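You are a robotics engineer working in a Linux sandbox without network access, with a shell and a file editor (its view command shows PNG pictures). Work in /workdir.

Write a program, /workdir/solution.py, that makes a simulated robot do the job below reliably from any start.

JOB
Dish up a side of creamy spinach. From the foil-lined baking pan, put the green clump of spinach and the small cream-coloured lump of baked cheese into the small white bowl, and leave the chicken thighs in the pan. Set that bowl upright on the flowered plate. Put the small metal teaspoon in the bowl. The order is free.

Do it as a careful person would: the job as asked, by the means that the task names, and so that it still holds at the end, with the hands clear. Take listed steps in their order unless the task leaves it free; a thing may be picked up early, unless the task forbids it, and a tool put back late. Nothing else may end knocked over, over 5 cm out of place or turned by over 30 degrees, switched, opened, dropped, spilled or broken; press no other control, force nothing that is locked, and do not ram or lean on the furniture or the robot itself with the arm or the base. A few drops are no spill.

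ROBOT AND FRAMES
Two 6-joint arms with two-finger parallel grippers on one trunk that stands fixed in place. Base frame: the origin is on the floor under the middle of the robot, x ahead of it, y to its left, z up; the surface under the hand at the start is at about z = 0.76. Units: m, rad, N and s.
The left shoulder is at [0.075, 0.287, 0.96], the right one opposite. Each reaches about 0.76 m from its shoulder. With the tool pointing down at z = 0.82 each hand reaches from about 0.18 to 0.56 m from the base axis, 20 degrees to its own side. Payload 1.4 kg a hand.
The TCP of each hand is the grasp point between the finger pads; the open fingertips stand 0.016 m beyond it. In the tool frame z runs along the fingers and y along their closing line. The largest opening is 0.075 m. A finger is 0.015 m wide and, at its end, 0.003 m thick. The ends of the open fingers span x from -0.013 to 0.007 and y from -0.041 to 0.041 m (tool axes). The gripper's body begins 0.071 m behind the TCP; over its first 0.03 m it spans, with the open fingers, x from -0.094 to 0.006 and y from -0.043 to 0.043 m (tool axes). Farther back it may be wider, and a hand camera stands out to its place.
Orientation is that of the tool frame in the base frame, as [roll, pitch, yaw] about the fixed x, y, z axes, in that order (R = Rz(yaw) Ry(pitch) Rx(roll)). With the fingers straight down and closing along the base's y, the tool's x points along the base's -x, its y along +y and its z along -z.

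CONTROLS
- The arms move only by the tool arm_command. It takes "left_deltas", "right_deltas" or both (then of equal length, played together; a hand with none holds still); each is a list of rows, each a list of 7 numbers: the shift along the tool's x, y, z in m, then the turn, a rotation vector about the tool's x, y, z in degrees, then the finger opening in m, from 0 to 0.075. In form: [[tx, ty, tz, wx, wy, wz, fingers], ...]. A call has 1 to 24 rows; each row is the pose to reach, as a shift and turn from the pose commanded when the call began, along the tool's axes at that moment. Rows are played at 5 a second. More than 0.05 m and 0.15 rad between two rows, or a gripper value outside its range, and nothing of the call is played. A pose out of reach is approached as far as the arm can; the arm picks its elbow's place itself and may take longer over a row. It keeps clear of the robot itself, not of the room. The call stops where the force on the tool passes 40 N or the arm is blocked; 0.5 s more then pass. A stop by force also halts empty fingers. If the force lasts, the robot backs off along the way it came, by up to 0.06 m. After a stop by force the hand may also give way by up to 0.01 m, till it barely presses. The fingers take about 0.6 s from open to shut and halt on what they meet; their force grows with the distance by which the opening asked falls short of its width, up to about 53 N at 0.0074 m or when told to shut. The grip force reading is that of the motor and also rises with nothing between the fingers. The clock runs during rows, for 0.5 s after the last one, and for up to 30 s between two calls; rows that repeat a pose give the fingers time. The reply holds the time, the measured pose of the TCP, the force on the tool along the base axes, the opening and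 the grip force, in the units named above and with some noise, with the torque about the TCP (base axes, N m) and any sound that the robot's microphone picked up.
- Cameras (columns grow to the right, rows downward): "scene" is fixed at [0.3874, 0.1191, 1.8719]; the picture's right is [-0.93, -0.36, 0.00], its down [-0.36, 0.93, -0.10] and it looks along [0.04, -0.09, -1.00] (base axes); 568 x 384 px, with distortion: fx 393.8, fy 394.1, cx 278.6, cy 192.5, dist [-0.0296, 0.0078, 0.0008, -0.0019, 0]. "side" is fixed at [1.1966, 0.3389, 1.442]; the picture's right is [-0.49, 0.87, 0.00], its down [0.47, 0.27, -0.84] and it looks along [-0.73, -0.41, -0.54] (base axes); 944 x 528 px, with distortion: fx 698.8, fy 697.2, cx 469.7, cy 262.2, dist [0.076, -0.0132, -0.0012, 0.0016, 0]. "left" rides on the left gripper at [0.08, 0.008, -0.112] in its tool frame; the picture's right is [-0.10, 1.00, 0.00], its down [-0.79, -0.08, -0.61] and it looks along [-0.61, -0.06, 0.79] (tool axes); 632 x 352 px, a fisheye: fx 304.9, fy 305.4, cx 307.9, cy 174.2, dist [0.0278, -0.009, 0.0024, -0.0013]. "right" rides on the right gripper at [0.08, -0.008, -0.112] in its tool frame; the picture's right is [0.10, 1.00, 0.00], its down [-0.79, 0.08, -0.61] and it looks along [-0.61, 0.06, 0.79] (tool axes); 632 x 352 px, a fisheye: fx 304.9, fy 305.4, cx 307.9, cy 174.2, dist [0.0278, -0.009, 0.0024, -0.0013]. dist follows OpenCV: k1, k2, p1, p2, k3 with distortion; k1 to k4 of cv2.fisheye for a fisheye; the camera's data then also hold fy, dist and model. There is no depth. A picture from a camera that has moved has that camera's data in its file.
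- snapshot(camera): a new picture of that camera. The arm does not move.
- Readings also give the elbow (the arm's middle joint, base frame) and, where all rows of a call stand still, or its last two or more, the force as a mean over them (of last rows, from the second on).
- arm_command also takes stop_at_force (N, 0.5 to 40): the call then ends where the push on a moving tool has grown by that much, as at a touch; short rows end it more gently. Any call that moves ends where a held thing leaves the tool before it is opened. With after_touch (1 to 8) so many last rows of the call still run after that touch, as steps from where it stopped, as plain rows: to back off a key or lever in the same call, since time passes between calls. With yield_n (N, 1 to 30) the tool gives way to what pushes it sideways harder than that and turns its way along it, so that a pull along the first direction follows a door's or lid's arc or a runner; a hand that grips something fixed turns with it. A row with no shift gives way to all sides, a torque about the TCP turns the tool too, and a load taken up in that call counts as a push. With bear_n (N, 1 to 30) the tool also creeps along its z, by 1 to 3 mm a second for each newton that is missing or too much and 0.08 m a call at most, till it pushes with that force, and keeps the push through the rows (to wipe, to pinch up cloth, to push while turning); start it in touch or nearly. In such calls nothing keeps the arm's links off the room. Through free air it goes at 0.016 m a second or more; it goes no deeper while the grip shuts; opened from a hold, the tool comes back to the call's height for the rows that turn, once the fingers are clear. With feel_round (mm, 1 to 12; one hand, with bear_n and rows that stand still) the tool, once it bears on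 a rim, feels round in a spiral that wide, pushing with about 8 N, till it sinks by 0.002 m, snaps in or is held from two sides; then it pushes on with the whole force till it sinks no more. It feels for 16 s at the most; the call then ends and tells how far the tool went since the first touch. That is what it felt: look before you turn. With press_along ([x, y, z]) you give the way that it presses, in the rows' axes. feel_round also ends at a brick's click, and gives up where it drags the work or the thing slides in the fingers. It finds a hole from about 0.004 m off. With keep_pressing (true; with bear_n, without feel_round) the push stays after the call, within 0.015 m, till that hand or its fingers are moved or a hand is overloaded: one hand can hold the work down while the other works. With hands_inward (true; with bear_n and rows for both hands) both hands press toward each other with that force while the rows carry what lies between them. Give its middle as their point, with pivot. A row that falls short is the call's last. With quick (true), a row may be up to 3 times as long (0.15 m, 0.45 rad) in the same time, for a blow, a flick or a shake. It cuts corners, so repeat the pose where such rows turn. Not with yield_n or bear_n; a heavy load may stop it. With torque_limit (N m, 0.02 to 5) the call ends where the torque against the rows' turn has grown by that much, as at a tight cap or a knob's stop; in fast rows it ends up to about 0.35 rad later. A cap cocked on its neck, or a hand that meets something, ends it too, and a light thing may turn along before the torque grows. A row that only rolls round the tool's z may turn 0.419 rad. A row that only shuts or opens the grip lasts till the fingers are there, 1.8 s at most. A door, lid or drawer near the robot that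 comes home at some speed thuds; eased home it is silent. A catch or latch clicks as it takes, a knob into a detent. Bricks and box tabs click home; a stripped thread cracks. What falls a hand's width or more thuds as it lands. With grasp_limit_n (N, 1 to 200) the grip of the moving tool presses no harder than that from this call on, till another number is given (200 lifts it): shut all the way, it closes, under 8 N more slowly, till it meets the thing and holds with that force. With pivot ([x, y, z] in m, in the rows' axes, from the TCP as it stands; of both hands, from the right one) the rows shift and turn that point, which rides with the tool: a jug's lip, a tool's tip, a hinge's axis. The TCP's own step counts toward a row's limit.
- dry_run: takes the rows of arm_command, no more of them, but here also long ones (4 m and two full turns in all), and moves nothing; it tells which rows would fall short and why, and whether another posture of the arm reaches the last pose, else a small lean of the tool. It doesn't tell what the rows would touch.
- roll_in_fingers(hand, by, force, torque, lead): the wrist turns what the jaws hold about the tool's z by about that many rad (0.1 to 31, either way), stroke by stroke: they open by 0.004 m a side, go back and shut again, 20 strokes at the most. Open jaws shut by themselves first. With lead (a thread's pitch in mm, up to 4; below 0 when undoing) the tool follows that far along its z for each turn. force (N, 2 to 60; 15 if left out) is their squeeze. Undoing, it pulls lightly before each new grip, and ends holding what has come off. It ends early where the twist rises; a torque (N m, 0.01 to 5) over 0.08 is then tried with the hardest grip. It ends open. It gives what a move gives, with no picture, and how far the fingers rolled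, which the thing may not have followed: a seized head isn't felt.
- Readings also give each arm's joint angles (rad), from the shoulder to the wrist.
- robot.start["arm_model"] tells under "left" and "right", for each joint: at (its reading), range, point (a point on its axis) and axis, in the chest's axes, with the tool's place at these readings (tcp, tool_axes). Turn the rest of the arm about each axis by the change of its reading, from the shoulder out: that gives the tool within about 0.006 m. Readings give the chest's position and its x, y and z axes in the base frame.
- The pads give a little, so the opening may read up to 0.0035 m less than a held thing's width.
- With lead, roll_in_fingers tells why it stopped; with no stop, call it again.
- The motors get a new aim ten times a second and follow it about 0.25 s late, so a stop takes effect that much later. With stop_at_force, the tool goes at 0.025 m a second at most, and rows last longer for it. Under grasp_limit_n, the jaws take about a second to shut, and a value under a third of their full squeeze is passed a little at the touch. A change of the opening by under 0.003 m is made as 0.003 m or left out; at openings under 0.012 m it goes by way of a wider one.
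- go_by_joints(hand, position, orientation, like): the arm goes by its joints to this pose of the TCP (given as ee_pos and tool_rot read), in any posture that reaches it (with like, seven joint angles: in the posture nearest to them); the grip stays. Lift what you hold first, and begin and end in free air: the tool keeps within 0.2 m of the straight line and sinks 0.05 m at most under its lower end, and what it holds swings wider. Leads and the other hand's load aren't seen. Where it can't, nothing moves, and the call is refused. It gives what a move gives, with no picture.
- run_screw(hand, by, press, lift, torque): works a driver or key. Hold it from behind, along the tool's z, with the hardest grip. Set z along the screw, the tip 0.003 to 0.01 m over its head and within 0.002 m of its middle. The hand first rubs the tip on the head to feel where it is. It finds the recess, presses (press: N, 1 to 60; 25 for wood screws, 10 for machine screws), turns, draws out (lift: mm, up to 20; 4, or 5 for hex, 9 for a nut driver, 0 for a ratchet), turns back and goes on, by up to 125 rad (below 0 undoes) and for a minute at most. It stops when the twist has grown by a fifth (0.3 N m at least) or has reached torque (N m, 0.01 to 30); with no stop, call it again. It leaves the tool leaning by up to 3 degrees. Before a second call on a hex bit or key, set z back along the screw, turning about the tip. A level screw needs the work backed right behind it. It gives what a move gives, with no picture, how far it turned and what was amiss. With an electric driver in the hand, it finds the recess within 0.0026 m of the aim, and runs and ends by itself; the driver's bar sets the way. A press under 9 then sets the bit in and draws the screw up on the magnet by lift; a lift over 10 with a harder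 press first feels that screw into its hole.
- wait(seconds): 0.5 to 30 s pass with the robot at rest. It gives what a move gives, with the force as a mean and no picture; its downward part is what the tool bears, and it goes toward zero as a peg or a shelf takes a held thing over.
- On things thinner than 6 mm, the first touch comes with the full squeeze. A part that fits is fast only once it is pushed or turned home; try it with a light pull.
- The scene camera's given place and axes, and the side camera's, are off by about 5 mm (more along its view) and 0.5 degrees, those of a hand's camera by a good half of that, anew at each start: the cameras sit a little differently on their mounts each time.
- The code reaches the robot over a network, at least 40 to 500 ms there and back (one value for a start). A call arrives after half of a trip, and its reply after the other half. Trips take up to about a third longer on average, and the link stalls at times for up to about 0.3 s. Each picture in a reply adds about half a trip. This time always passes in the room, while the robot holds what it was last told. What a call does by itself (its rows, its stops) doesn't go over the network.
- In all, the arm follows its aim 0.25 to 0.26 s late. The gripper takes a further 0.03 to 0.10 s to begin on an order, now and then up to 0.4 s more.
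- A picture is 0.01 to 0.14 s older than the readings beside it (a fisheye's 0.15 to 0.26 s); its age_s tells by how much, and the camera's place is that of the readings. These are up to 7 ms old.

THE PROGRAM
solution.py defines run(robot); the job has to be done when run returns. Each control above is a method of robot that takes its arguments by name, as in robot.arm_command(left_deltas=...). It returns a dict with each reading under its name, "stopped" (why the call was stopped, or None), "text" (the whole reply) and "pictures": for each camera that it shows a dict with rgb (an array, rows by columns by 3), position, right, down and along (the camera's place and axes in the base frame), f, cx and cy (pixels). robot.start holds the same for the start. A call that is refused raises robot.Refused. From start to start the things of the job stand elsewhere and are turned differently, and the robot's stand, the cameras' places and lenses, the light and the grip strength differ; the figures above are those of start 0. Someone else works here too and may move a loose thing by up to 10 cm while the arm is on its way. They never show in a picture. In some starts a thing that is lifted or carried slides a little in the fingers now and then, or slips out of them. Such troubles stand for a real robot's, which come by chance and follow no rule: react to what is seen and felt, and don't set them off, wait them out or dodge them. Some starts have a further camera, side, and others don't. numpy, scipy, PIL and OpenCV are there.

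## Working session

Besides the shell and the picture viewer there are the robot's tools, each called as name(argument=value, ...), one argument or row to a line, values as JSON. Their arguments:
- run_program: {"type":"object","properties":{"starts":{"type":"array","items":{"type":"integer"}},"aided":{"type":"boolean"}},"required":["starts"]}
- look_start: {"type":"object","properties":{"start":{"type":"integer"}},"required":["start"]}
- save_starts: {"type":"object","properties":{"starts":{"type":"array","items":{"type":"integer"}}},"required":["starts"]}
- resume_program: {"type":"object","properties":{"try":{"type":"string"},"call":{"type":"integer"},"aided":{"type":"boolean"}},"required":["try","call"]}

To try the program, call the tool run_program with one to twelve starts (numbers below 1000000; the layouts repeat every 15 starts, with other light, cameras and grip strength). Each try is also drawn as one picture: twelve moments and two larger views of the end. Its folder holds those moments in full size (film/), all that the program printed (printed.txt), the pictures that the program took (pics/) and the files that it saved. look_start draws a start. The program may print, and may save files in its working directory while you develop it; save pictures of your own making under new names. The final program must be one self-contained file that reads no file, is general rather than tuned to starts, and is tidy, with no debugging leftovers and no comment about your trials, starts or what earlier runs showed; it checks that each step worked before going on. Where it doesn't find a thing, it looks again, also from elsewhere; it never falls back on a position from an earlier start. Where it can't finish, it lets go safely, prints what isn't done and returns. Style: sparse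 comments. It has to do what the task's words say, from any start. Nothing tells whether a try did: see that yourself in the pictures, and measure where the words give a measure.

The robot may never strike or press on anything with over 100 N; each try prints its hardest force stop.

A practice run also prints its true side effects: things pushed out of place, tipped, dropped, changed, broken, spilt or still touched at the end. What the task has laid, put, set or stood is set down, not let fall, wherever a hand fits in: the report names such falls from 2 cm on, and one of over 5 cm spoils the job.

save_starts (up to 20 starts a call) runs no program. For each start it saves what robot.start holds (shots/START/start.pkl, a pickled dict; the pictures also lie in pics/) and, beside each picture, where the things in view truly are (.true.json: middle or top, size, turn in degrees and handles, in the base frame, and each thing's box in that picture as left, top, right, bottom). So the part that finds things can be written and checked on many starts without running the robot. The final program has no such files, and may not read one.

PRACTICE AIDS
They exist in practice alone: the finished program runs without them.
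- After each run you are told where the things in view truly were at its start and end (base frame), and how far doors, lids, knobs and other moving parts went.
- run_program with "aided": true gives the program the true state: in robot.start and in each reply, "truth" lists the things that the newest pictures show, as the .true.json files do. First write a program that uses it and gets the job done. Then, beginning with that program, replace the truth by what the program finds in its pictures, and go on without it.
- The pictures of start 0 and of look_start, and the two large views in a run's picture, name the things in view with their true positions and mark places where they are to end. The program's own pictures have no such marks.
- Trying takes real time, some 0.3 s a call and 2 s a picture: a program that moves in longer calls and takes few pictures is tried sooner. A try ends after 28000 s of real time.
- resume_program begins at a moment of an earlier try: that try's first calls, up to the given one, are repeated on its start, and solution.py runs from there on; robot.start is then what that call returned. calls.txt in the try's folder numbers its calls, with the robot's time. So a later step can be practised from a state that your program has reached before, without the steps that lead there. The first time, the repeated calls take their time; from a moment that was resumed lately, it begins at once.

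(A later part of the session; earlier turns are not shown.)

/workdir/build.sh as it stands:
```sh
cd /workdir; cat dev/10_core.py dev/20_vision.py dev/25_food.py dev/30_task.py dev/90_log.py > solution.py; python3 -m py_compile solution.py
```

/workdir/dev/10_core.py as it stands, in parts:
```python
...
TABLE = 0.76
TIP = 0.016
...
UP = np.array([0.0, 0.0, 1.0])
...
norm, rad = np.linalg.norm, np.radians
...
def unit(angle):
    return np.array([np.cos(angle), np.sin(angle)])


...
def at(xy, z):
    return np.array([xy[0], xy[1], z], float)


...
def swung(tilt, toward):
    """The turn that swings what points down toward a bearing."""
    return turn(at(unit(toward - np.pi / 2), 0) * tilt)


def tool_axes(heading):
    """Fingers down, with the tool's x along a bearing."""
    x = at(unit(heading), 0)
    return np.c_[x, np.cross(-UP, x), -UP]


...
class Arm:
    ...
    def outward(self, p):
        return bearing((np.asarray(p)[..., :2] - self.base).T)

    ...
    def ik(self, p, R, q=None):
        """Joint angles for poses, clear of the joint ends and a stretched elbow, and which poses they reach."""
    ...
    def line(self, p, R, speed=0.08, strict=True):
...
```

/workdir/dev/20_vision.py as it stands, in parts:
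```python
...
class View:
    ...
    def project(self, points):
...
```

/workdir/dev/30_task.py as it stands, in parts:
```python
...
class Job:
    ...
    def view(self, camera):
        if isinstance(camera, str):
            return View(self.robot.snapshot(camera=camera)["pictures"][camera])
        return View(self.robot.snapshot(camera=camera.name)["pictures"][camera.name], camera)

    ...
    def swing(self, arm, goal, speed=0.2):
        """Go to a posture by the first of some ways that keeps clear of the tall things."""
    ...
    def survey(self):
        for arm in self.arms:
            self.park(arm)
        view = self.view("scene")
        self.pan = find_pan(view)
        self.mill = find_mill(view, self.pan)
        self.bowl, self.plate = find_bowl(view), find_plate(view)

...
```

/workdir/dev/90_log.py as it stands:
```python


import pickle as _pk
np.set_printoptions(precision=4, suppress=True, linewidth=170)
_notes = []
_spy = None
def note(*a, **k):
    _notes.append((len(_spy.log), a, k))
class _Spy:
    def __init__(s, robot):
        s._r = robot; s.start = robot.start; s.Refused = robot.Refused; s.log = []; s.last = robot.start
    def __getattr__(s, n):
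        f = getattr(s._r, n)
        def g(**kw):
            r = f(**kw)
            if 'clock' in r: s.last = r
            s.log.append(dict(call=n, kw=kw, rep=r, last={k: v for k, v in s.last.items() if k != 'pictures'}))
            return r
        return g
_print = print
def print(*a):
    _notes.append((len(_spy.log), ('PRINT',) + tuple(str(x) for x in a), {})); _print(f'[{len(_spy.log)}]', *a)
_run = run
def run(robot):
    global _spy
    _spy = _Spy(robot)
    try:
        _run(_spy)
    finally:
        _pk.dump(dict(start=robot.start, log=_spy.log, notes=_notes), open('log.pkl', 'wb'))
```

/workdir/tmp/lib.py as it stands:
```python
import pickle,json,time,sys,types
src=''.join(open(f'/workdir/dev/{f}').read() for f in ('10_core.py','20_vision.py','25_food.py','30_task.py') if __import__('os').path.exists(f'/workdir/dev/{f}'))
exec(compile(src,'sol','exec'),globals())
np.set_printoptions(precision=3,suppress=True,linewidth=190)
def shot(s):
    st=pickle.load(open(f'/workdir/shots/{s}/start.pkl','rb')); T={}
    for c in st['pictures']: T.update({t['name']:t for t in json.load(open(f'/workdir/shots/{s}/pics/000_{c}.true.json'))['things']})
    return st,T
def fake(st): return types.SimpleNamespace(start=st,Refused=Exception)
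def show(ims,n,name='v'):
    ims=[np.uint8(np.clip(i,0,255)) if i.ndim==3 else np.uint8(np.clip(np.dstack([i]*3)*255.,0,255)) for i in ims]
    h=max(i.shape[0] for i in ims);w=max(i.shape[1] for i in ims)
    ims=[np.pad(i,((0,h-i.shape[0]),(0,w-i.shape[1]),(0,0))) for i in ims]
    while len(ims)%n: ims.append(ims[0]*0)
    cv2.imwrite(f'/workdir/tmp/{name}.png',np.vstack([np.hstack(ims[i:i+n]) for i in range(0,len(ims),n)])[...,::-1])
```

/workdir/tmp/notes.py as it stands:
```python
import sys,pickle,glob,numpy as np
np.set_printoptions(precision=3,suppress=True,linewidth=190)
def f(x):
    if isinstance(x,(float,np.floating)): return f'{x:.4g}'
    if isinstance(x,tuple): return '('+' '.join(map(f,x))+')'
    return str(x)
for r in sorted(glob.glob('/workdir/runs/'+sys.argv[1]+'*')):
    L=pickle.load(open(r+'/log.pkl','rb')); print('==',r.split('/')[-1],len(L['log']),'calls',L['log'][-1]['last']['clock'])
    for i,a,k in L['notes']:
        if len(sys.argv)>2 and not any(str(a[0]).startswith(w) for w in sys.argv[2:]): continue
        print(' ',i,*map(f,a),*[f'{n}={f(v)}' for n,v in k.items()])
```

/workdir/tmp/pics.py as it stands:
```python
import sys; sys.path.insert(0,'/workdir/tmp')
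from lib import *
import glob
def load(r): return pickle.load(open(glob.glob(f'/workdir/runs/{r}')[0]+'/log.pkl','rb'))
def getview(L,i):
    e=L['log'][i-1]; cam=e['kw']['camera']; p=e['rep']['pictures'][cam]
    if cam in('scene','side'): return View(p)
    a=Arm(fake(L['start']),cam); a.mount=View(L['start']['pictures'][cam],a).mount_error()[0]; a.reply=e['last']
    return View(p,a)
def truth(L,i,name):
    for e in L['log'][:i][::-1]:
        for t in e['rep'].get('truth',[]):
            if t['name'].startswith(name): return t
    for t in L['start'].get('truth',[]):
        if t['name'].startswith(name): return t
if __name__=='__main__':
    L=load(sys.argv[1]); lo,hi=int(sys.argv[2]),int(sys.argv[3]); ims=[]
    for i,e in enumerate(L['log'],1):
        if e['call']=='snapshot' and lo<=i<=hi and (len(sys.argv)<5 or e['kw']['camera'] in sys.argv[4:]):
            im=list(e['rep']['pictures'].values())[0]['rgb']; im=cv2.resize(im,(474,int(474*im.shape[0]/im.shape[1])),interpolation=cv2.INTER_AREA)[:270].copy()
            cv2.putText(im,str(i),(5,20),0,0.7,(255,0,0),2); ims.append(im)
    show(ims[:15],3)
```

```bash
cd /workdir; python3 tmp/notes.py 008 spoon handle PRINT end "in bowl" bowl plate; python3 tmp/pics.py '008_start7' 70 118 right scene
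```

```text
== 008_start0 122 calls 233.0
  26 bowl [ 0.4   -0.051  0.828] [ 0.389 -0.048  0.83 ]
  35 bowl [ 0.389 -0.048  0.83 ] [ 0.39  -0.047  0.83 ]
  35 in bowl 1063
  57 bowl [ 0.4   -0.051  0.828] [ 0.389 -0.049  0.83 ]
  66 bowl [ 0.389 -0.049  0.83 ] [ 0.39  -0.046  0.831]
  66 in bowl 2437
  70 spoon seen [ 0.419 -0.206] 130 0.8921
  72 spoon ([ 0.404 -0.201] 2.286 0.8969)
  74 spoon ([ 0.402 -0.196] 2.251 0.8465)
  74 spoon grip [ 0.401 -0.194  0.766] 129 1 0.02206 [ 0.131 -0.162 -0.978]
  81 spoon width 0.7601 0.0044
  84 bowl [ 0.4   -0.05   0.828] [ 0.389 -0.048  0.829]
  88 spoon put [ 0.389 -0.048  0.829] 137.5 -0.01954
  94 bowl [ 0.389 -0.048  0.829] [ 0.39  -0.048  0.828]
  94 handle (5.411 0.3863)
  100 bowl [ 0.39  -0.048  0.828] [ 0.389 -0.048  0.828]
  100 handle (5.411 0.3841)
  107 bowl width 0.0126 [-0.002 -0.001 -0.001]
  112 plate [ 0.695 -0.129] [ 0.695 -0.13 ] [-0.001  0.     0.027] 22
  122 end [ 0.706 -0.142  0.836] [ 0.695 -0.129]
== 008_start11 107 calls 193.9
  25 bowl [ 0.373 -0.092  0.828] [ 0.383 -0.082  0.832]
  34 bowl [ 0.383 -0.082  0.832] [ 0.383 -0.082  0.832]
  34 in bowl 1155
  58 bowl [ 0.372 -0.093  0.828] [ 0.382 -0.083  0.832]
  67 bowl [ 0.382 -0.083  0.832] [ 0.384 -0.081  0.832]
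  67 in bowl 2426
  71 spoon seen [ 0.431 -0.274] 347 0.7881
  73 spoon ([ 0.426 -0.269] 6.178 0.9604)
  75 spoon ([ 0.428 -0.268] 6.213 0.8272)
  75 spoon grip [ 0.43  -0.268  0.766] 356 -1 0.01406 [ 0.189 -0.283 -0.94 ]
  81 spoon width 0.7636 0.0059
  82 PRINT Setback: the right arm was stopped: stopped in row 7 (right hand): the held thing left the tool; the commanded pose is now the measured one
  87 bowl [ 0.372 -0.093  0.828] [ 0.376 -0.089  0.823]
  87 handle None
  90 spoon seen [ 0.404 -0.271] 342 0.666
  92 spoon ([ 0.394 -0.262] 6.074 0.8942)
  94 spoon ([ 0.395 -0.263] 6.091 0.8554)
  94 spoon grip [ 0.397 -0.263  0.766] 349 -1 0.01846 [ 0.445 -0.33  -0.832]
  101 spoon width 0.7611 0.0059
  102 PRINT Setback: a place is out of reach
  103 PRINT Setback: a place is out of reach
  104 PRINT Setback: a place is out of reach
  105 PRINT Setback: a place is out of reach
  106 PRINT Not done: the teaspoon is not in the bowl
  106 PRINT Setback: the hand is not free
  107 PRINT Setback: the hand is not free
  107 PRINT Setback: the hand is not free
  107 PRINT Setback: the hand is not free
  107 PRINT Setback: the hand is not free
  107 PRINT Not done: the bowl is not on the plate
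== 008_start7 191 calls 329.7
  25 bowl [ 0.444 -0.101  0.828] [ 0.436 -0.114  0.838]
  34 bowl [ 0.436 -0.114  0.838] [ 0.434 -0.115  0.838]
  34 in bowl 1064
  57 bowl [ 0.444 -0.103  0.828] [ 0.434 -0.114  0.837]
  66 bowl [ 0.434 -0.114  0.837] [ 0.433 -0.116  0.838]
  66 in bowl 2394
  70 spoon seen [ 0.436 -0.232] 157 0.8289
  72 spoon ([ 0.423 -0.231] 2.827 0.7306)
  74 spoon ([ 0.422 -0.231] 2.88 0.7136)
  74 spoon grip [ 0.42  -0.231  0.766] 165 1 0.02003 [ 0.137  0.107 -0.985]
  80 spoon width 0.7623 0.0049
  81 PRINT Setback: the right arm was stopped: stopped in row 5 (right hand): the held thing left the tool; the commanded pose is now the measured one
  86 bowl [ 0.444 -0.105  0.828] [ 0.44  -0.099  0.825]
  86 handle (5.271 0.08322)
  92 bowl [ 0.44  -0.099  0.825] [ 0.439 -0.099  0.825]
  92 handle None
  100 bowl width 0.0115 [-0.008 -0.004 -0.007]
  106 plate [ 0.777 -0.169] [ 0.777 -0.17 ] [0.001 0.002 0.032] 34
  117 end None [ 0.777 -0.169]
  117 PRINT Setback: the bowl does not show on the plate
  137 PRINT Setback: the bowl is not to be seen
  157 PRINT Setback: the bowl is not to be seen
  177 PRINT Setback: the bowl is not to be seen
  191 PRINT Setback: a place is out of reach
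  191 PRINT Not done: the bowl is not on the plate
```

View /workdir/tmp/v.png

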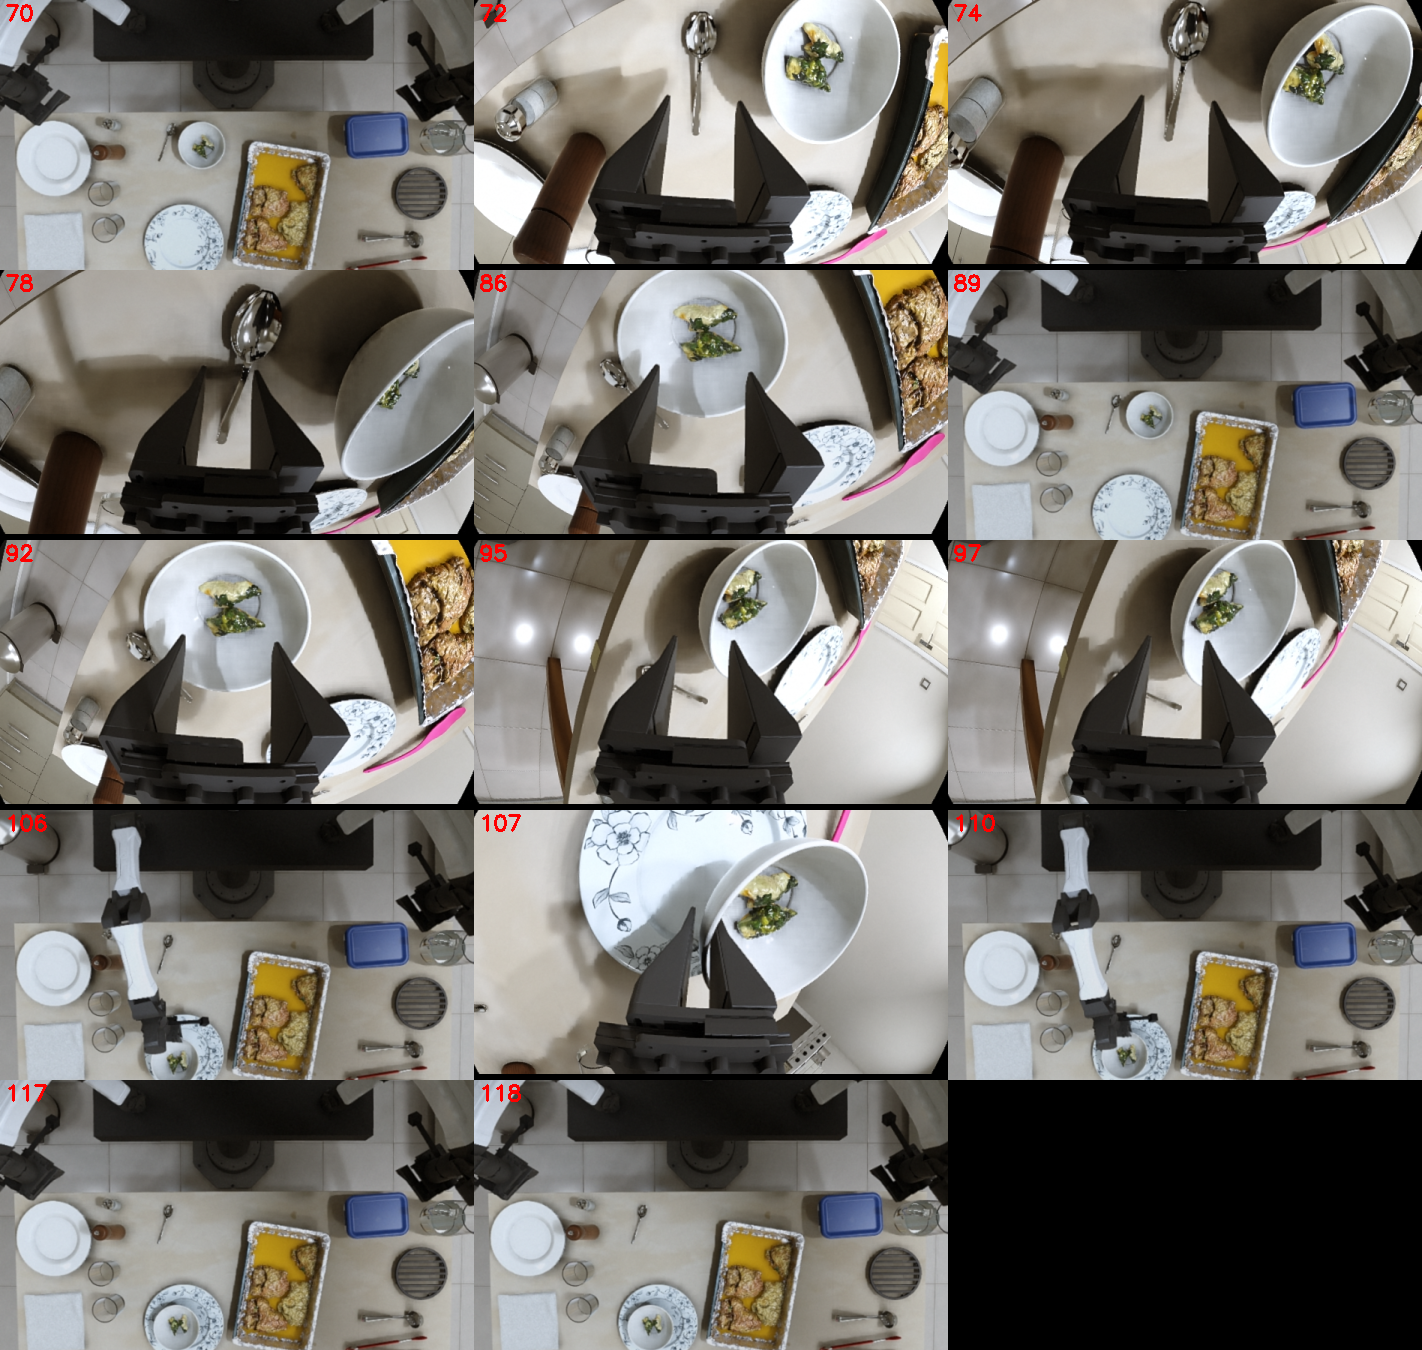

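```bash
cd /workdir; cat > tmp/rd.py <<'EOF'
import sys; sys.path.insert(0,'/workdir/tmp')
from pics import *
L=load(sys.argv[1]); h=sys.argv[4] if len(sys.argv)>4 else 'right'
for i in range(int(sys.argv[2]),int(sys.argv[3])+1):
    e=L['log'][i-1]; r=e['last']
    t=[x for x in e['rep'].get('truth',[]) if len(sys.argv)>5 and x['name'].startswith(sys.argv[5])]
    print(i,e['call'][:5],len(e['kw'].get(h+'_deltas',[])),r['clock'],r[h+'_ee_pos'],'w',r[h+'_grip_width'],'g',r[h+'_grasp_force'],'F',r[h+'_force'],(e['rep'].get('stopped') or '')[:30],[(x['centre'],x.get('yaw'),x.get('tilt')) for x in t], [l for l in e['rep'].get('text','').split('\n') if 'sound' in l.lower() or 'heard' in l.lower()])
EOF
python3 tmp/rd.py 008_start7 76 84 right teas; python3 tmp/rd.py 008_start11 77 85 right teas;python3 tmp/rd.py 008_start11 97 103 right teas; python3 tmp/rd.py 008_start0 77 92 right teas; python3 tmp/pics.py '008_start11' 70 107 right scene; cp tmp/v.png tmp/v1.png; python3 tmp/pics.py '008_start0' 70 122 right scene
```

```text
76 arm_c 5 141.8 [0.4156, -0.2334, 0.7835] w 0.0318 g 0.0 F [-2.6, -0.6, 0.1]  [([0.428, -0.229, 0.767], 157.0, 0)] []
77 arm_c 4 143.2 [0.4165, -0.2323, 0.7781] w 0.0322 g 0.5 F [-0.1, -0.9, 5.2]  [([0.428, -0.229, 0.767], 157.0, 0)] []
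78 snaps 0 143.2 [0.4165, -0.2323, 0.7781] w 0.0322 g 0.5 F [-0.1, -0.9, 5.2]  [([0.428, -0.229, 0.767], 157.0, 0)] []
79 arm_c 3 145.4 [0.4185, -0.2336, 0.7768] w 0.0049 g 51.6 F [-0.7, -1.1, 2.8]  [([0.426, -0.236, 0.767], 162.0, 15)] []
80 arm_c 3 146.6 [0.4185, -0.2336, 0.7768] w 0.0049 g 52.2 F [-1.4, 0.3, 3.5]  [([0.426, -0.236, 0.767], 162.0, 15)] []
81 arm_c 9 148.5 [0.4183, -0.2338, 0.8405] w 0.0 g 16.9 F [-0.1, 0.3, 0.0] stopped in row 5 (right hand): [([0.435, -0.235, 0.767], 162.0, 18)] []
82 go_by 0 149.3 [0.4184, -0.234, 0.8404] w 0.0 g 17.1 F [0.5, -0.4, -0.7]  [([0.435, -0.235, 0.767], 162.0, 18)] []
83 arm_c 3 150.5 [0.4184, -0.2342, 0.8404] w 0.0199 g 0.1 F [0.3, -0.3, -0.8]  [([0.435, -0.235, 0.767], 162.0, 18)] []
84 arm_c 7 152.5 [0.4175, -0.234, 0.8843] w 0.0199 g 0.0 F [0.5, -0.2, 0.2]  [([0.435, -0.235, 0.767], 162.0, 18)] []
77 arm_c 5 144.5 [0.4246, -0.263, 0.7823] w 0.032 g 0.1 F [-2.3, -1.1, -1.6]  [([0.446, -0.268, 0.767], -9.0, 0)] []
78 arm_c 4 145.9 [0.4263, -0.2644, 0.7787] w 0.032 g 0.0 F [-0.1, 1.9, 4.1]  [([0.446, -0.268, 0.767], -9.0, 0)] []
79 snaps 0 145.9 [0.4263, -0.2644, 0.7787] w 0.032 g 0.0 F [-0.1, 1.9, 4.1]  [([0.446, -0.268, 0.767], -9.0, 0)] []
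80 arm_c 3 148.3 [0.4309, -0.2643, 0.7754] w 0.0059 g 55.7 F [0.1, 0.5, 1.6]  [([0.448, -0.265, 0.767], -7.0, 8)] []
81 arm_c 3 149.6 [0.4309, -0.2643, 0.7754] w 0.0059 g 55.5 F [-0.5, -0.4, 1.6]  [([0.448, -0.265, 0.767], -7.0, 8)] []
82 arm_c 9 152.0 [0.426, -0.2634, 0.8723] w 0.0 g 0.1 F [0.0, -0.3, -0.8] stopped in row 7 (right hand): [([0.418, -0.265, 0.767], -14.0, 0)] []
83 go_by 0 152.8 [0.426, -0.2635, 0.8723] w 0.0 g 0.1 F [0.8, 0.0, 0.1]  [([0.418, -0.265, 0.767], -14.0, 0)] []
84 arm_c 3 154.1 [0.426, -0.2634, 0.8723] w 0.0199 g 0.1 F [0.8, 0.1, 0.3]  [([0.418, -0.265, 0.767], -14.0, 0)] []
85 arm_c 4 155.5 [0.4246, -0.2635, 0.8842] w 0.0199 g 0.0 F [0.2, -1.0, -0.8]  [([0.418, -0.265, 0.767], -14.0, 0)] []
97 arm_c 4 179.7 [0.3925, -0.2591, 0.7749] w 0.0324 g 0.1 F [-6.0, 1.1, 7.3]  [([0.418, -0.265, 0.767], -14.0, 0)] []
98 arm_c 5 181.3 [0.3933, -0.2594, 0.7745] w 0.0324 g 0.0 F [-8.4, 2.8, 17.3]  [([0.418, -0.265, 0.767], -14.0, 0)] []
99 snaps 0 181.3 [0.3933, -0.2594, 0.7745] w 0.0324 g 0.0 F [-8.4, 2.8, 17.3]  [([0.418, -0.265, 0.767], -14.0, 0)] []
100 arm_c 3 183.5 [0.4055, -0.2616, 0.7711] w 0.0059 g 43.8 F [-2.4, 1.0, 5.5]  [([0.424, -0.265, 0.767], -15.0, 13)] []
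101 arm_c 3 184.8 [0.4055, -0.2617, 0.7711] w 0.0059 g 43.3 F [-3.8, 0.4, 6.5]  [([0.424, -0.265, 0.767], -15.0, 13)] []
102 arm_c 9 187.2 [0.3899, -0.2579, 0.8723] w 0.0059 g 43.1 F [0.5, 0.9, 0.5]  [([0.409, -0.262, 0.868], -15.0, 13)] []
103 arm_c 4 188.7 [0.3889, -0.2585, 0.8826] w 0.0059 g 43.1 F [-1.5, 0.4, -0.8]  [([0.408, -0.262, 0.878], -15.0, 13)] []
77 arm_c 4 148.4 [0.3991, -0.1923, 0.7765] w 0.032 g 0.9 F [-1.0, -1.1, 3.6]  [([0.41, -0.205, 0.767], 129.0, 0)] []
78 arm_c 4 149.9 [0.3991, -0.193, 0.7758] w 0.032 g 0.4 F [-6.7, -0.8, 6.3]  [([0.41, -0.205, 0.767], 129.0, 0)] []
79 snaps 0 149.9 [0.3991, -0.193, 0.7758] w 0.032 g 0.4 F [-6.7, -0.8, 6.3]  [([0.41, -0.205, 0.767], 129.0, 0)] []
80 arm_c 3 152.3 [0.3976, -0.1944, 0.7756] w 0.0044 g 53.0 F [-5.2, -0.4, 7.6]  [([0.407, -0.207, 0.767], 128.0, 5)] []
81 arm_c 3 153.6 [0.3976, -0.1944, 0.7756] w 0.0044 g 53.1 F [-4.7, -1.3, 7.0]  [([0.407, -0.207, 0.767], 128.0, 5)] []
82 arm_c 9 156.1 [0.399, -0.1924, 0.8746] w 0.0044 g 53.3 F [-1.6, -1.4, -1.5]  [([0.409, -0.206, 0.865], 128.0, 5)] []
83 arm_c 11 159.1 [0.3903, -0.0407, 0.8879] w 0.0044 g 53.0 F [0.1, -0.3, 0.5]  [([0.402, -0.053, 0.877], 135.0, 4)] []
84 snaps 0 159.1 [0.3903, -0.0407, 0.8879] w 0.0044 g 53.0 F [0.1, -0.3, 0.5]  [([0.402, -0.053, 0.877], 135.0, 4)] []
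85 arm_c 8 161.8 [0.4014, -0.0615, 0.8839] w 0.0044 g 53.2 F [-0.5, -1.0, 0.0]  [([0.415, -0.075, 0.878], 137.0, 22)] []
86 arm_c 8 164.1 [0.401, -0.0607, 0.8397] w 0.0044 g 53.5 F [-1.3, -4.1, 0.4]  [([0.415, -0.076, 0.835], 137.0, 22)] []
87 arm_c 4 165.7 [0.4011, -0.0619, 0.8294] w 0.0044 g 53.1 F [-1.2, -1.2, -0.2]  [([0.414, -0.076, 0.824], 137.0, 22)] []
88 arm_c 4 167.2 [0.4018, -0.0613, 0.8223] w 0.0044 g 52.8 F [-4.0, -3.6, 0.5]  [([0.415, -0.076, 0.818], 137.0, 23)] []
89 snaps 0 167.2 [0.4018, -0.0613, 0.8223] w 0.0044 g 52.8 F [-4.0, -3.6, 0.5]  [([0.415, -0.076, 0.818], 137.0, 23)] []
90 arm_c 3 169.0 [0.4034, -0.0614, 0.8228] w 0.0245 g 0.1 F [-0.7, 0.3, 0.4]  [([0.413, -0.075, 0.815], 137.0, 27)] []
91 snaps 0 169.0 [0.4034, -0.0614, 0.8228] w 0.0245 g 0.1 F [-0.7, 0.3, 0.4]  [([0.413, -0.075, 0.815], 137.0, 27)] []
92 arm_c 9 171.9 [0.403, -0.062, 0.9001] w 0.0245 g 0.1 F [-4.1, -4.8, -1.2]  [([0.413, -0.075, 0.815], 137.0, 27)] []
```

View /workdir/tmp/v.png

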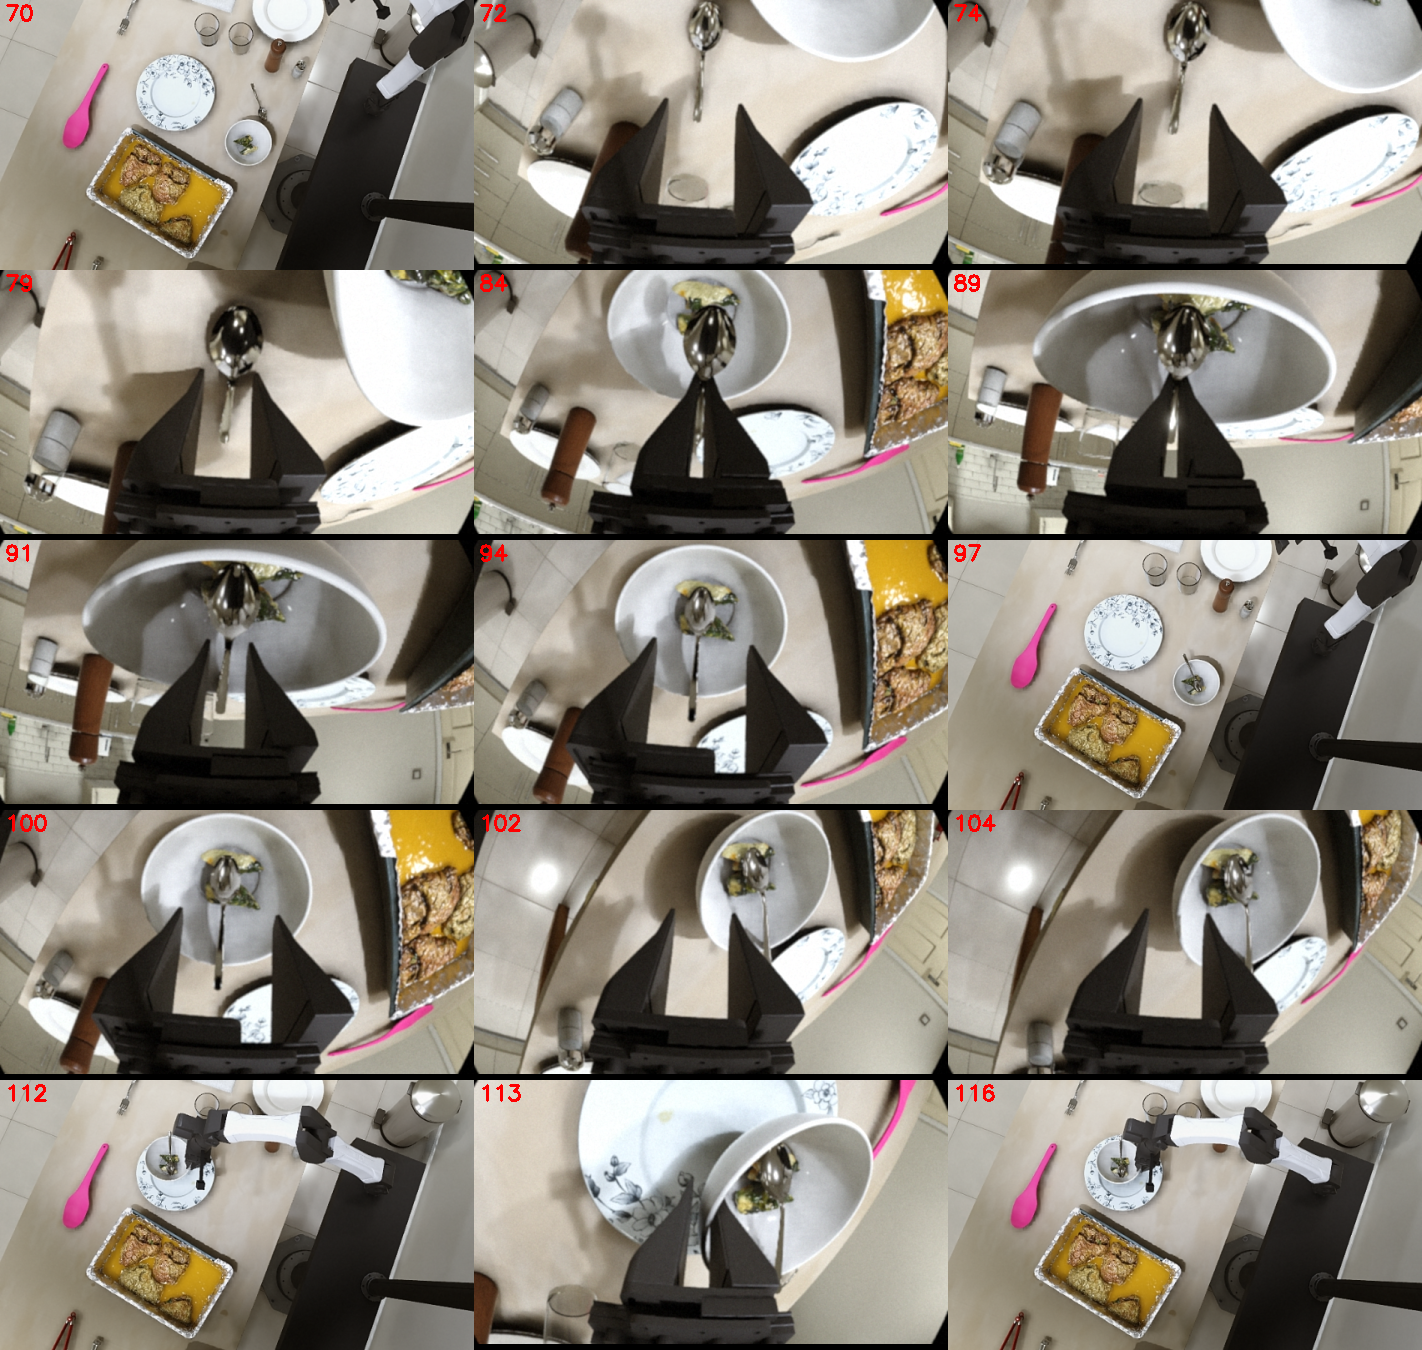

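```bash
cd /workdir; cat > solution.py <<'EOF'
import numpy as np
from scipy.spatial.transform import Rotation
def run(robot):
    def show(r, tag):
        t=[(x['centre'],x.get('yaw'),x.get('tilt')) for x in r.get('truth',[]) if x['name'].startswith('teas')]
        print(tag, r['right_ee_pos'], r['right_grip_width'], r['right_grasp_force'], r['stopped'], t)
    r=robot.arm_command(right_deltas=[[0,0,0,0,0,0,0]]*6, grasp_limit_n=12); show(r,'shut')
    R=Rotation.from_euler('xyz',r['right_tool_rot']).as_matrix()
    for k in range(4):
        rows=[list(R.T@np.array([0,0,0.01*(i+1)]))+[0,0,0,0] for i in range(3)]
        r=robot.arm_command(right_deltas=rows); show(r,'up')
EOF
```

```text
(no output)
```

resume_program(
  try="008_start7",
  call=77,
  aided=true,
)

```text
start 7: the program ran to its end; ended at 153 s after 5 calls; force stops 0; side effects: none; picture: runs/009_start7/film.png
truly, at the start (base frame, m): lump of baked cheese with spinach middle [0.541, 0.147, 0.769]; small bowl middle [0.44, -0.1, 0.794], turned 90.0 degrees; spinach clump middle [0.606, 0.21, 0.772]; flowered plate middle [0.769, -0.17, 0.771], turned -175.0 degrees; teaspoon middle [0.428, -0.229, 0.767], turned 157.0 degrees; salt shaker middle [0.37, -0.4, 0.804], turned 90.0 degrees; pepper mill middle [0.46, -0.395, 0.85], turned 90.0 degrees; baked chicken thigh middle [0.55, 0.245, 0.776]; lid middle [0.41, 0.46, 0.821], turned 94.0 degrees; food box middle [0.41, 0.46, 0.791], turned 94.0 degrees; baked chicken thigh middle [0.632, 0.121, 0.776]
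truly, at the end (base frame, m): lump of baked cheese with spinach middle [0.431, -0.092, 0.774]; small bowl middle [0.439, -0.104, 0.794], turned 83.0 degrees; spinach clump middle [0.454, -0.115, 0.777]; flowered plate middle [0.769, -0.17, 0.771], turned -175.0 degrees; teaspoon middle [0.426, -0.237, 0.767], turned 161.0 degrees; pepper mill middle [0.46, -0.395, 0.85], turned 90.0 degrees; salt shaker middle [0.37, -0.4, 0.804], turned 90.0 degrees; lid middle [0.41, 0.46, 0.821], turned 94.0 degrees; food box middle [0.41, 0.46, 0.791], turned 94.0 degrees; tumbler middle [0.59, -0.42, 0.806], turned 90.0 degrees; water jug middle [0.415, 0.665, 0.865], turned -100.0 degrees; tumbler middle [0.705, -0.41, 0.806], turned 90.0 degrees; dinner plate middle [0.48, -0.6, 0.779], turned 90.0 degrees; dinner plate middle [0.48, -0.6, 0.772], turned 90.0 degrees; baked chicken thigh middle [0.55, 0.245, 0.776]; baked chicken thigh middle [0.632, 0.121, 0.776]
shut [0.4192, -0.2347, 0.7769] 0.0056 11.7 None [([0.426, -0.237, 0.768], 162.0, 17)]
up [0.4166, -0.2342, 0.7965] 0.0 23.7 stopped in row 3 (right hand): the held thing left the tool; the commanded pose is now the measured one [([0.426, -0.237, 0.767], 161.0, 0)]
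up [0.4139, -0.2344, 0.8209] 0.0 23.5 None [([0.426, -0.237, 0.767], 161.0, 0)]
up [0.4145, -0.2347, 0.8505] 0.0 23.6 None [([0.426, -0.237, 0.767], 161.0, 0)]
up [0.4151, -0.2346, 0.8804] 0.0 23.4 None [([0.426, -0.237, 0.767], 161.0, 0)]
```

```bash
cd /workdir; python3 - <<'EOF'
import pickle,glob
L=pickle.load(open('runs/008_start7/log.pkl','rb'))
print([t for t in L['start']['truth'] if t['name'].startswith('teas')])
EOF
cat > solution.py <<'EOF'
import numpy as np
from scipy.spatial.transform import Rotation
def run(robot):
    S={}
    def go(d, w, n=3, tag='', **k):
        R=Rotation.from_euler('xyz',S.get('r',robot.start)['right_tool_rot']).as_matrix()
        rows=[list(R.T@np.array(d)*min(1,(i+1)/3))+[0,0,0,w] for i in range(n)]
        r=S['r']=robot.arm_command(right_deltas=rows, **k)
        t=[(x['centre'],x.get('yaw'),x.get('tilt')) for x in r.get('truth',[]) if x['name'].startswith('teas')]
        print(tag, r['right_ee_pos'], r['right_grip_width'], r['right_grasp_force'], r['right_force'], (r['stopped'] or '')[:12], t)
    go([0,0,0],0.016,4,'near'); robot.snapshot(camera='right')
    go([0,0,-0.010],0.016,4,'press'); robot.snapshot(camera='right')
    go([0,0,0],0,6,'shut',grasp_limit_n=25); robot.snapshot(camera='right')
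    for k in range(3):
        go([0,0,0.035],0,3,'up')
    robot.snapshot(camera='right'); robot.snapshot(camera='side') if 'side' in robot.start.get('pictures',{}) else 0
EOF
```

```text
[{'name': 'teaspoon', 'centre': [0.428, -0.229, 0.767], 'size': [0.14, 0.029, 0.014], 'yaw': 157.0, 'tilt': 0, 'foot_top_z': [0.76, 0.774], 'handles': [[0.446, -0.236, 0.767]]}]
```

resume_program(
  try="008_start7",
  call=77,
  aided=true,
)

```text
start 7: the program ran to its end; ended at 153 s after 10 calls; force stops 0; side effects: teaspoon is still touched; picture: runs/010_start7/film.png
truly, at the start (base frame, m): lump of baked cheese with spinach middle [0.541, 0.147, 0.769]; small bowl middle [0.44, -0.1, 0.794], turned 90.0 degrees; spinach clump middle [0.606, 0.21, 0.772]; flowered plate middle [0.769, -0.17, 0.771], turned -175.0 degrees; teaspoon middle [0.428, -0.229, 0.767], turned 157.0 degrees; salt shaker middle [0.37, -0.4, 0.804], turned 90.0 degrees; pepper mill middle [0.46, -0.395, 0.85], turned 90.0 degrees; baked chicken thigh middle [0.55, 0.245, 0.776]; lid middle [0.41, 0.46, 0.821], turned 94.0 degrees; food box middle [0.41, 0.46, 0.791], turned 94.0 degrees; baked chicken thigh middle [0.632, 0.121, 0.776]
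truly, at the end (base frame, m): lump of baked cheese with spinach middle [0.431, -0.092, 0.774]; small bowl middle [0.439, -0.104, 0.794], turned 83.0 degrees; spinach clump middle [0.454, -0.115, 0.777]; flowered plate middle [0.769, -0.17, 0.771], turned -175.0 degrees; teaspoon middle [0.422, -0.237, 0.849], turned 162.0 degrees; pepper mill middle [0.46, -0.395, 0.85], turned 90.0 degrees; salt shaker middle [0.37, -0.4, 0.804], turned 90.0 degrees; lid middle [0.41, 0.46, 0.821], turned 94.0 degrees; tumbler middle [0.59, -0.42, 0.806], turned 90.0 degrees; food box middle [0.41, 0.46, 0.791], turned 94.0 degrees; water jug middle [0.415, 0.665, 0.865], turned -100.0 degrees; tumbler middle [0.705, -0.41, 0.806], turned 90.0 degrees; dinner plate middle [0.48, -0.6, 0.779], turned 90.0 degrees; dinner plate middle [0.48, -0.6, 0.772], turned 90.0 degrees; baked chicken thigh middle [0.55, 0.245, 0.776]; baked chicken thigh middle [0.632, 0.121, 0.776]
near [0.4164, -0.2344, 0.7773] 0.0161 0.0 [0.1, -1.4, 4.2]  [([0.424, -0.24, 0.767], 151.0, 0)]
press [0.4163, -0.2343, 0.7765] 0.0161 0.6 [-0.4, -1.4, 9.0]  [([0.424, -0.24, 0.767], 151.0, 0)]
shut [0.4165, -0.2371, 0.776] 0.0053 26.3 [-3.0, -2.2, 8.4]  [([0.424, -0.24, 0.767], 162.0, 12)]
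up [0.4142, -0.2357, 0.7898] 0.0049 25.8 [0.4, -0.9, -2.7]  [([0.422, -0.239, 0.779], 162.0, 12)]
up [0.4151, -0.2355, 0.8245] 0.0049 26.2 [0.5, 0.1, -3.0]  [([0.422, -0.237, 0.814], 162.0, 12)]
up [0.4149, -0.2352, 0.8597] 0.0049 26.1 [0.5, -0.3, -2.9]  [([0.422, -0.237, 0.849], 162.0, 12)]
```

```bash
cd /workdir; ls runs/010_start7/pics | head -20; python3 - <<'EOF'
import cv2,glob,numpy as np
fs=sorted(glob.glob('runs/010_start7/pics/*right.png'))[-4:]
ims=[cv2.resize(cv2.imread(f)[0:260,220:420],None,fx=2,fy=2,interpolation=cv2.INTER_CUBIC) for f in fs]
cv2.imwrite('tmp/v.png',np.hstack(ims))
EOF
```

```text
101_right.json
101_right.png
103_right.json
103_right.png
105_right.json
105_right.png
110_right.json
110_right.png
```

View /workdir/tmp/v.png

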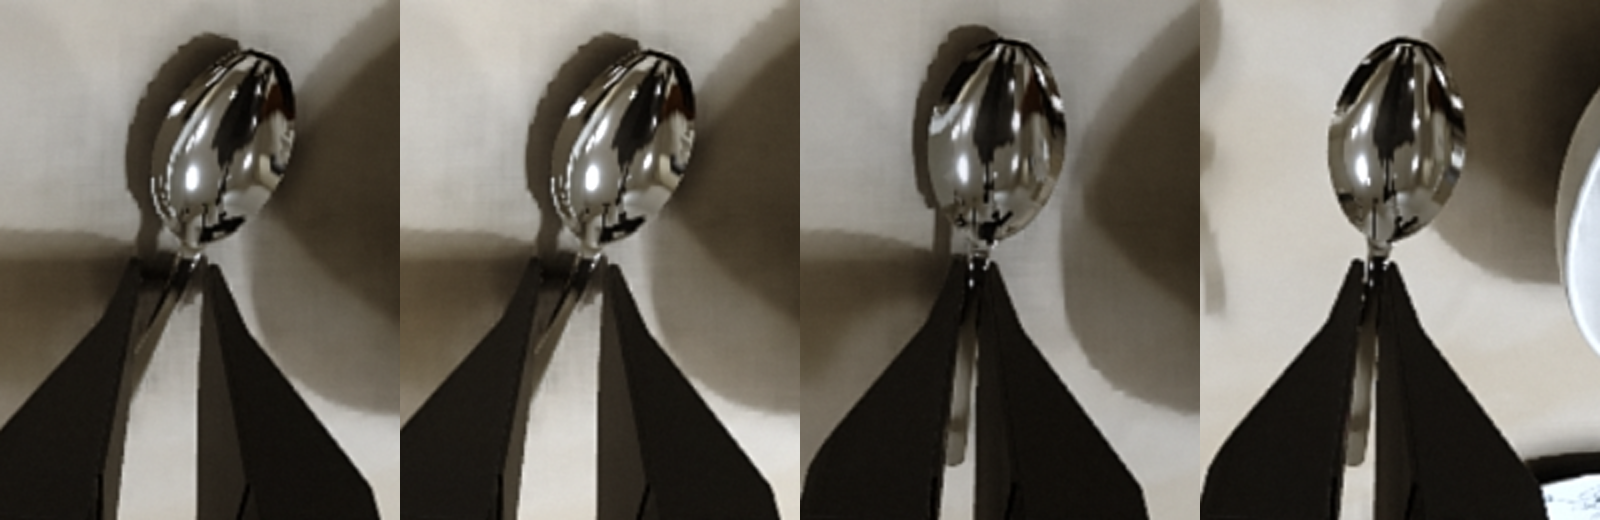

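```bash
cd /workdir; sh build.sh; python3 - <<'EOF'
s=open('solution.py').read()
s=s.replace("_run = run\n", '''def _run(robot):
    job = Job(robot); job.survey(); arm = job.right
    t = [x for x in robot.start['truth'] if x['name'].startswith('teas')][0]
    c = np.array(t['centre']); out = arm.outward(c) - 0.1
    R = swung(rad(42), out) @ tool_axes(out + np.pi)
    for dz, side in ((0.09, 0), (0.035, 0), (0.012, 0)):
        p = at(c[:2] - 0.035 * unit(out), TABLE + dz) - TIP * R[:, 2]
        if dz > .05: job.swing(arm, arm.ik(p, R)[0][0])
        else: arm.line(p, R)
        job.view(arm)
''')
open('solution.py','w').write(s)
EOF
python3 - <<'EOF'
import json,glob,numpy as np
for k in range(15):
    T=json.load(open(glob.glob(f'/workdir/shots/{k}/pics/*scene.true.json')[0]))
    T=T if isinstance(T,list) else T.get('things',T)
    d={t['name']:t for t in T}
    s=d['teaspoon']; c=np.array(s['centre']); out=np.degrees(np.arctan2(c[1]+.287,c[0]-.075))
    print(k,c[:2],s['yaw'],round((s['yaw']-out)%360),'mill',np.round(np.array(d['pepper mill']['centre'])[:2]-c[:2],3) if 'pepper mill' in d else None,'bowl',np.round(np.array(d['small bowl']['centre'])[:2]-c[:2],3))
EOF
```

```text
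0 [ 0.41  -0.205] 129.0 115 mill [ 0.   -0.14] bowl [-0.02   0.155]
1 [ 0.39  -0.259] -9.0 346 mill [ 0.02  -0.086] bowl [-0.042  0.12 ]
2 [ 0.333 -0.259] 10.0 4 mill [ 0.027 -0.086] bowl [-0.04   0.163]
3 [ 0.464 -0.209] 128.0 117 mill [-0.054 -0.136] bowl [0.002 0.156]
4 [ 0.362 -0.213] 65.0 51 mill [ 0.098 -0.132] bowl [0.078 0.163]
5 [ 0.48 -0.22] -180.0 171 mill [-0.02  -0.125] bowl [-0.071  0.137]
6 [ 0.393 -0.233] 71.0 61 mill [ 0.067 -0.112] bowl [0.047 0.183]
7 [ 0.428 -0.229] 157.0 148 mill [ 0.032 -0.166] bowl [0.012 0.129]
8 [ 0.38  -0.192] -43.0 300 mill [ 0.08  -0.103] bowl [0.06  0.178]
9 [ 0.395 -0.133] -25.0 309 mill [ 0.015 -0.162] bowl [-0.005  0.133]
10 [ 0.421 -0.203] -29.0 317 mill [ 0.039 -0.092] bowl [-0.013  0.161]
11 [ 0.446 -0.268] -9.0 348 mill [ 0.014 -0.077] bowl [-0.063  0.183]
12 [ 0.414 -0.181] 178.0 161 mill [ 0.046 -0.114] bowl [-0.013  0.137]
13 [ 0.403 -0.171] 47.0 28 mill [ 0.057 -0.124] bowl [0.037 0.171]
14 [ 0.424 -0.212] 63.0 51 mill [ 0.036 -0.133] bowl [0.016 0.162]
```

run_program(
  starts=[3],
  aided=true,
)

```text
start 3: the program ran to its end; ended at 22 s after 12 calls; force stops 0; side effects: teaspoon is still touched; picture: runs/011_start3/film.png
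truly, at the start (base frame, m): lump of baked cheese with spinach middle [0.491, 0.197, 0.769]; small bowl middle [0.466, -0.053, 0.794], turned -177.0 degrees; spinach clump middle [0.556, 0.259, 0.772]; flowered plate middle [0.717, -0.129, 0.771], turned 7.0 degrees; teaspoon middle [0.464, -0.209, 0.767], turned 128.0 degrees; salt shaker middle [0.32, -0.35, 0.804], turned 90.0 degrees; pepper mill middle [0.41, -0.345, 0.85], turned 90.0 degrees; baked chicken thigh middle [0.5, 0.295, 0.776]; baked chicken thigh middle [0.582, 0.171, 0.776]; foil-lined baking pan middle [0.598, 0.201, 0.788], turned -10.0 degrees; tumbler middle [0.54, -0.37, 0.806], turned 90.0 degrees
truly, at the end (base frame, m): lump of baked cheese with spinach middle [0.491, 0.197, 0.769]; small bowl middle [0.466, -0.053, 0.794], turned -177.0 degrees; spinach clump middle [0.556, 0.259, 0.772]; flowered plate middle [0.717, -0.129, 0.771], turned 7.0 degrees; teaspoon middle [0.466, -0.21, 0.768], turned 124.0 degrees; pepper mill middle [0.41, -0.345, 0.85], turned 90.0 degrees; salt shaker middle [0.32, -0.35, 0.804], turned 90.0 degrees; tumbler middle [0.54, -0.37, 0.806], turned 90.0 degrees; lid middle [0.36, 0.51, 0.821], turned 94.0 degrees; food box middle [0.36, 0.51, 0.791], turned 94.0 degrees; tumbler middle [0.655, -0.36, 0.806], turned 90.0 degrees; water jug middle [0.365, 0.715, 0.865], turned -100.0 degrees; dinner plate middle [0.43, -0.55, 0.779], turned 90.0 degrees; dinner plate middle [0.43, -0.55, 0.772], turned 90.0 degrees; baked chicken thigh middle [0.5, 0.295, 0.776]; baked chicken thigh middle [0.582, 0.171, 0.776]
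```

```bash
cd /workdir; cat > tmp/prof.py <<'EOF'
import sys; sys.path.insert(0,'/workdir/tmp')
from pics import *
L=load('011_start3'); ims=[]
t=truth(L,1,'teas'); c=np.array(t['centre']); u=at(unit(rad(t['yaw'])),0)
for i,e in enumerate(L['log'],1):
    if e['call']=='snapshot' and e['kw']['camera']=='right':
        v=getview(L,i)
        a,z=np.meshgrid(np.arange(-.09,.09,.00015),np.arange(.035,-.015,-.00015))
        P=at(c,TABLE)+a[...,None]*u+z[...,None]*UP
        im=cv2.remap(v.rgb,v.project(P).astype(np.float32),None,cv2.INTER_CUBIC)
        for k in range(0,1200,200): cv2.line(im,(k,0),(k,10),(255,0,0),1)
        for zz in (0,.01,.02): cv2.line(im,(0,int((.035-zz)/.00015)),(20,int((.035-zz)/.00015)),(255,0,0),1)
        ims.append(im); print(v.pos)
cv2.imwrite('tmp/v.png',np.vstack(ims)[...,::-1])
EOF
python3 tmp/prof.py
```

```text
[ 0.282 -0.239  0.889]
[ 0.28  -0.239  0.834]
[ 0.284 -0.238  0.815]
```

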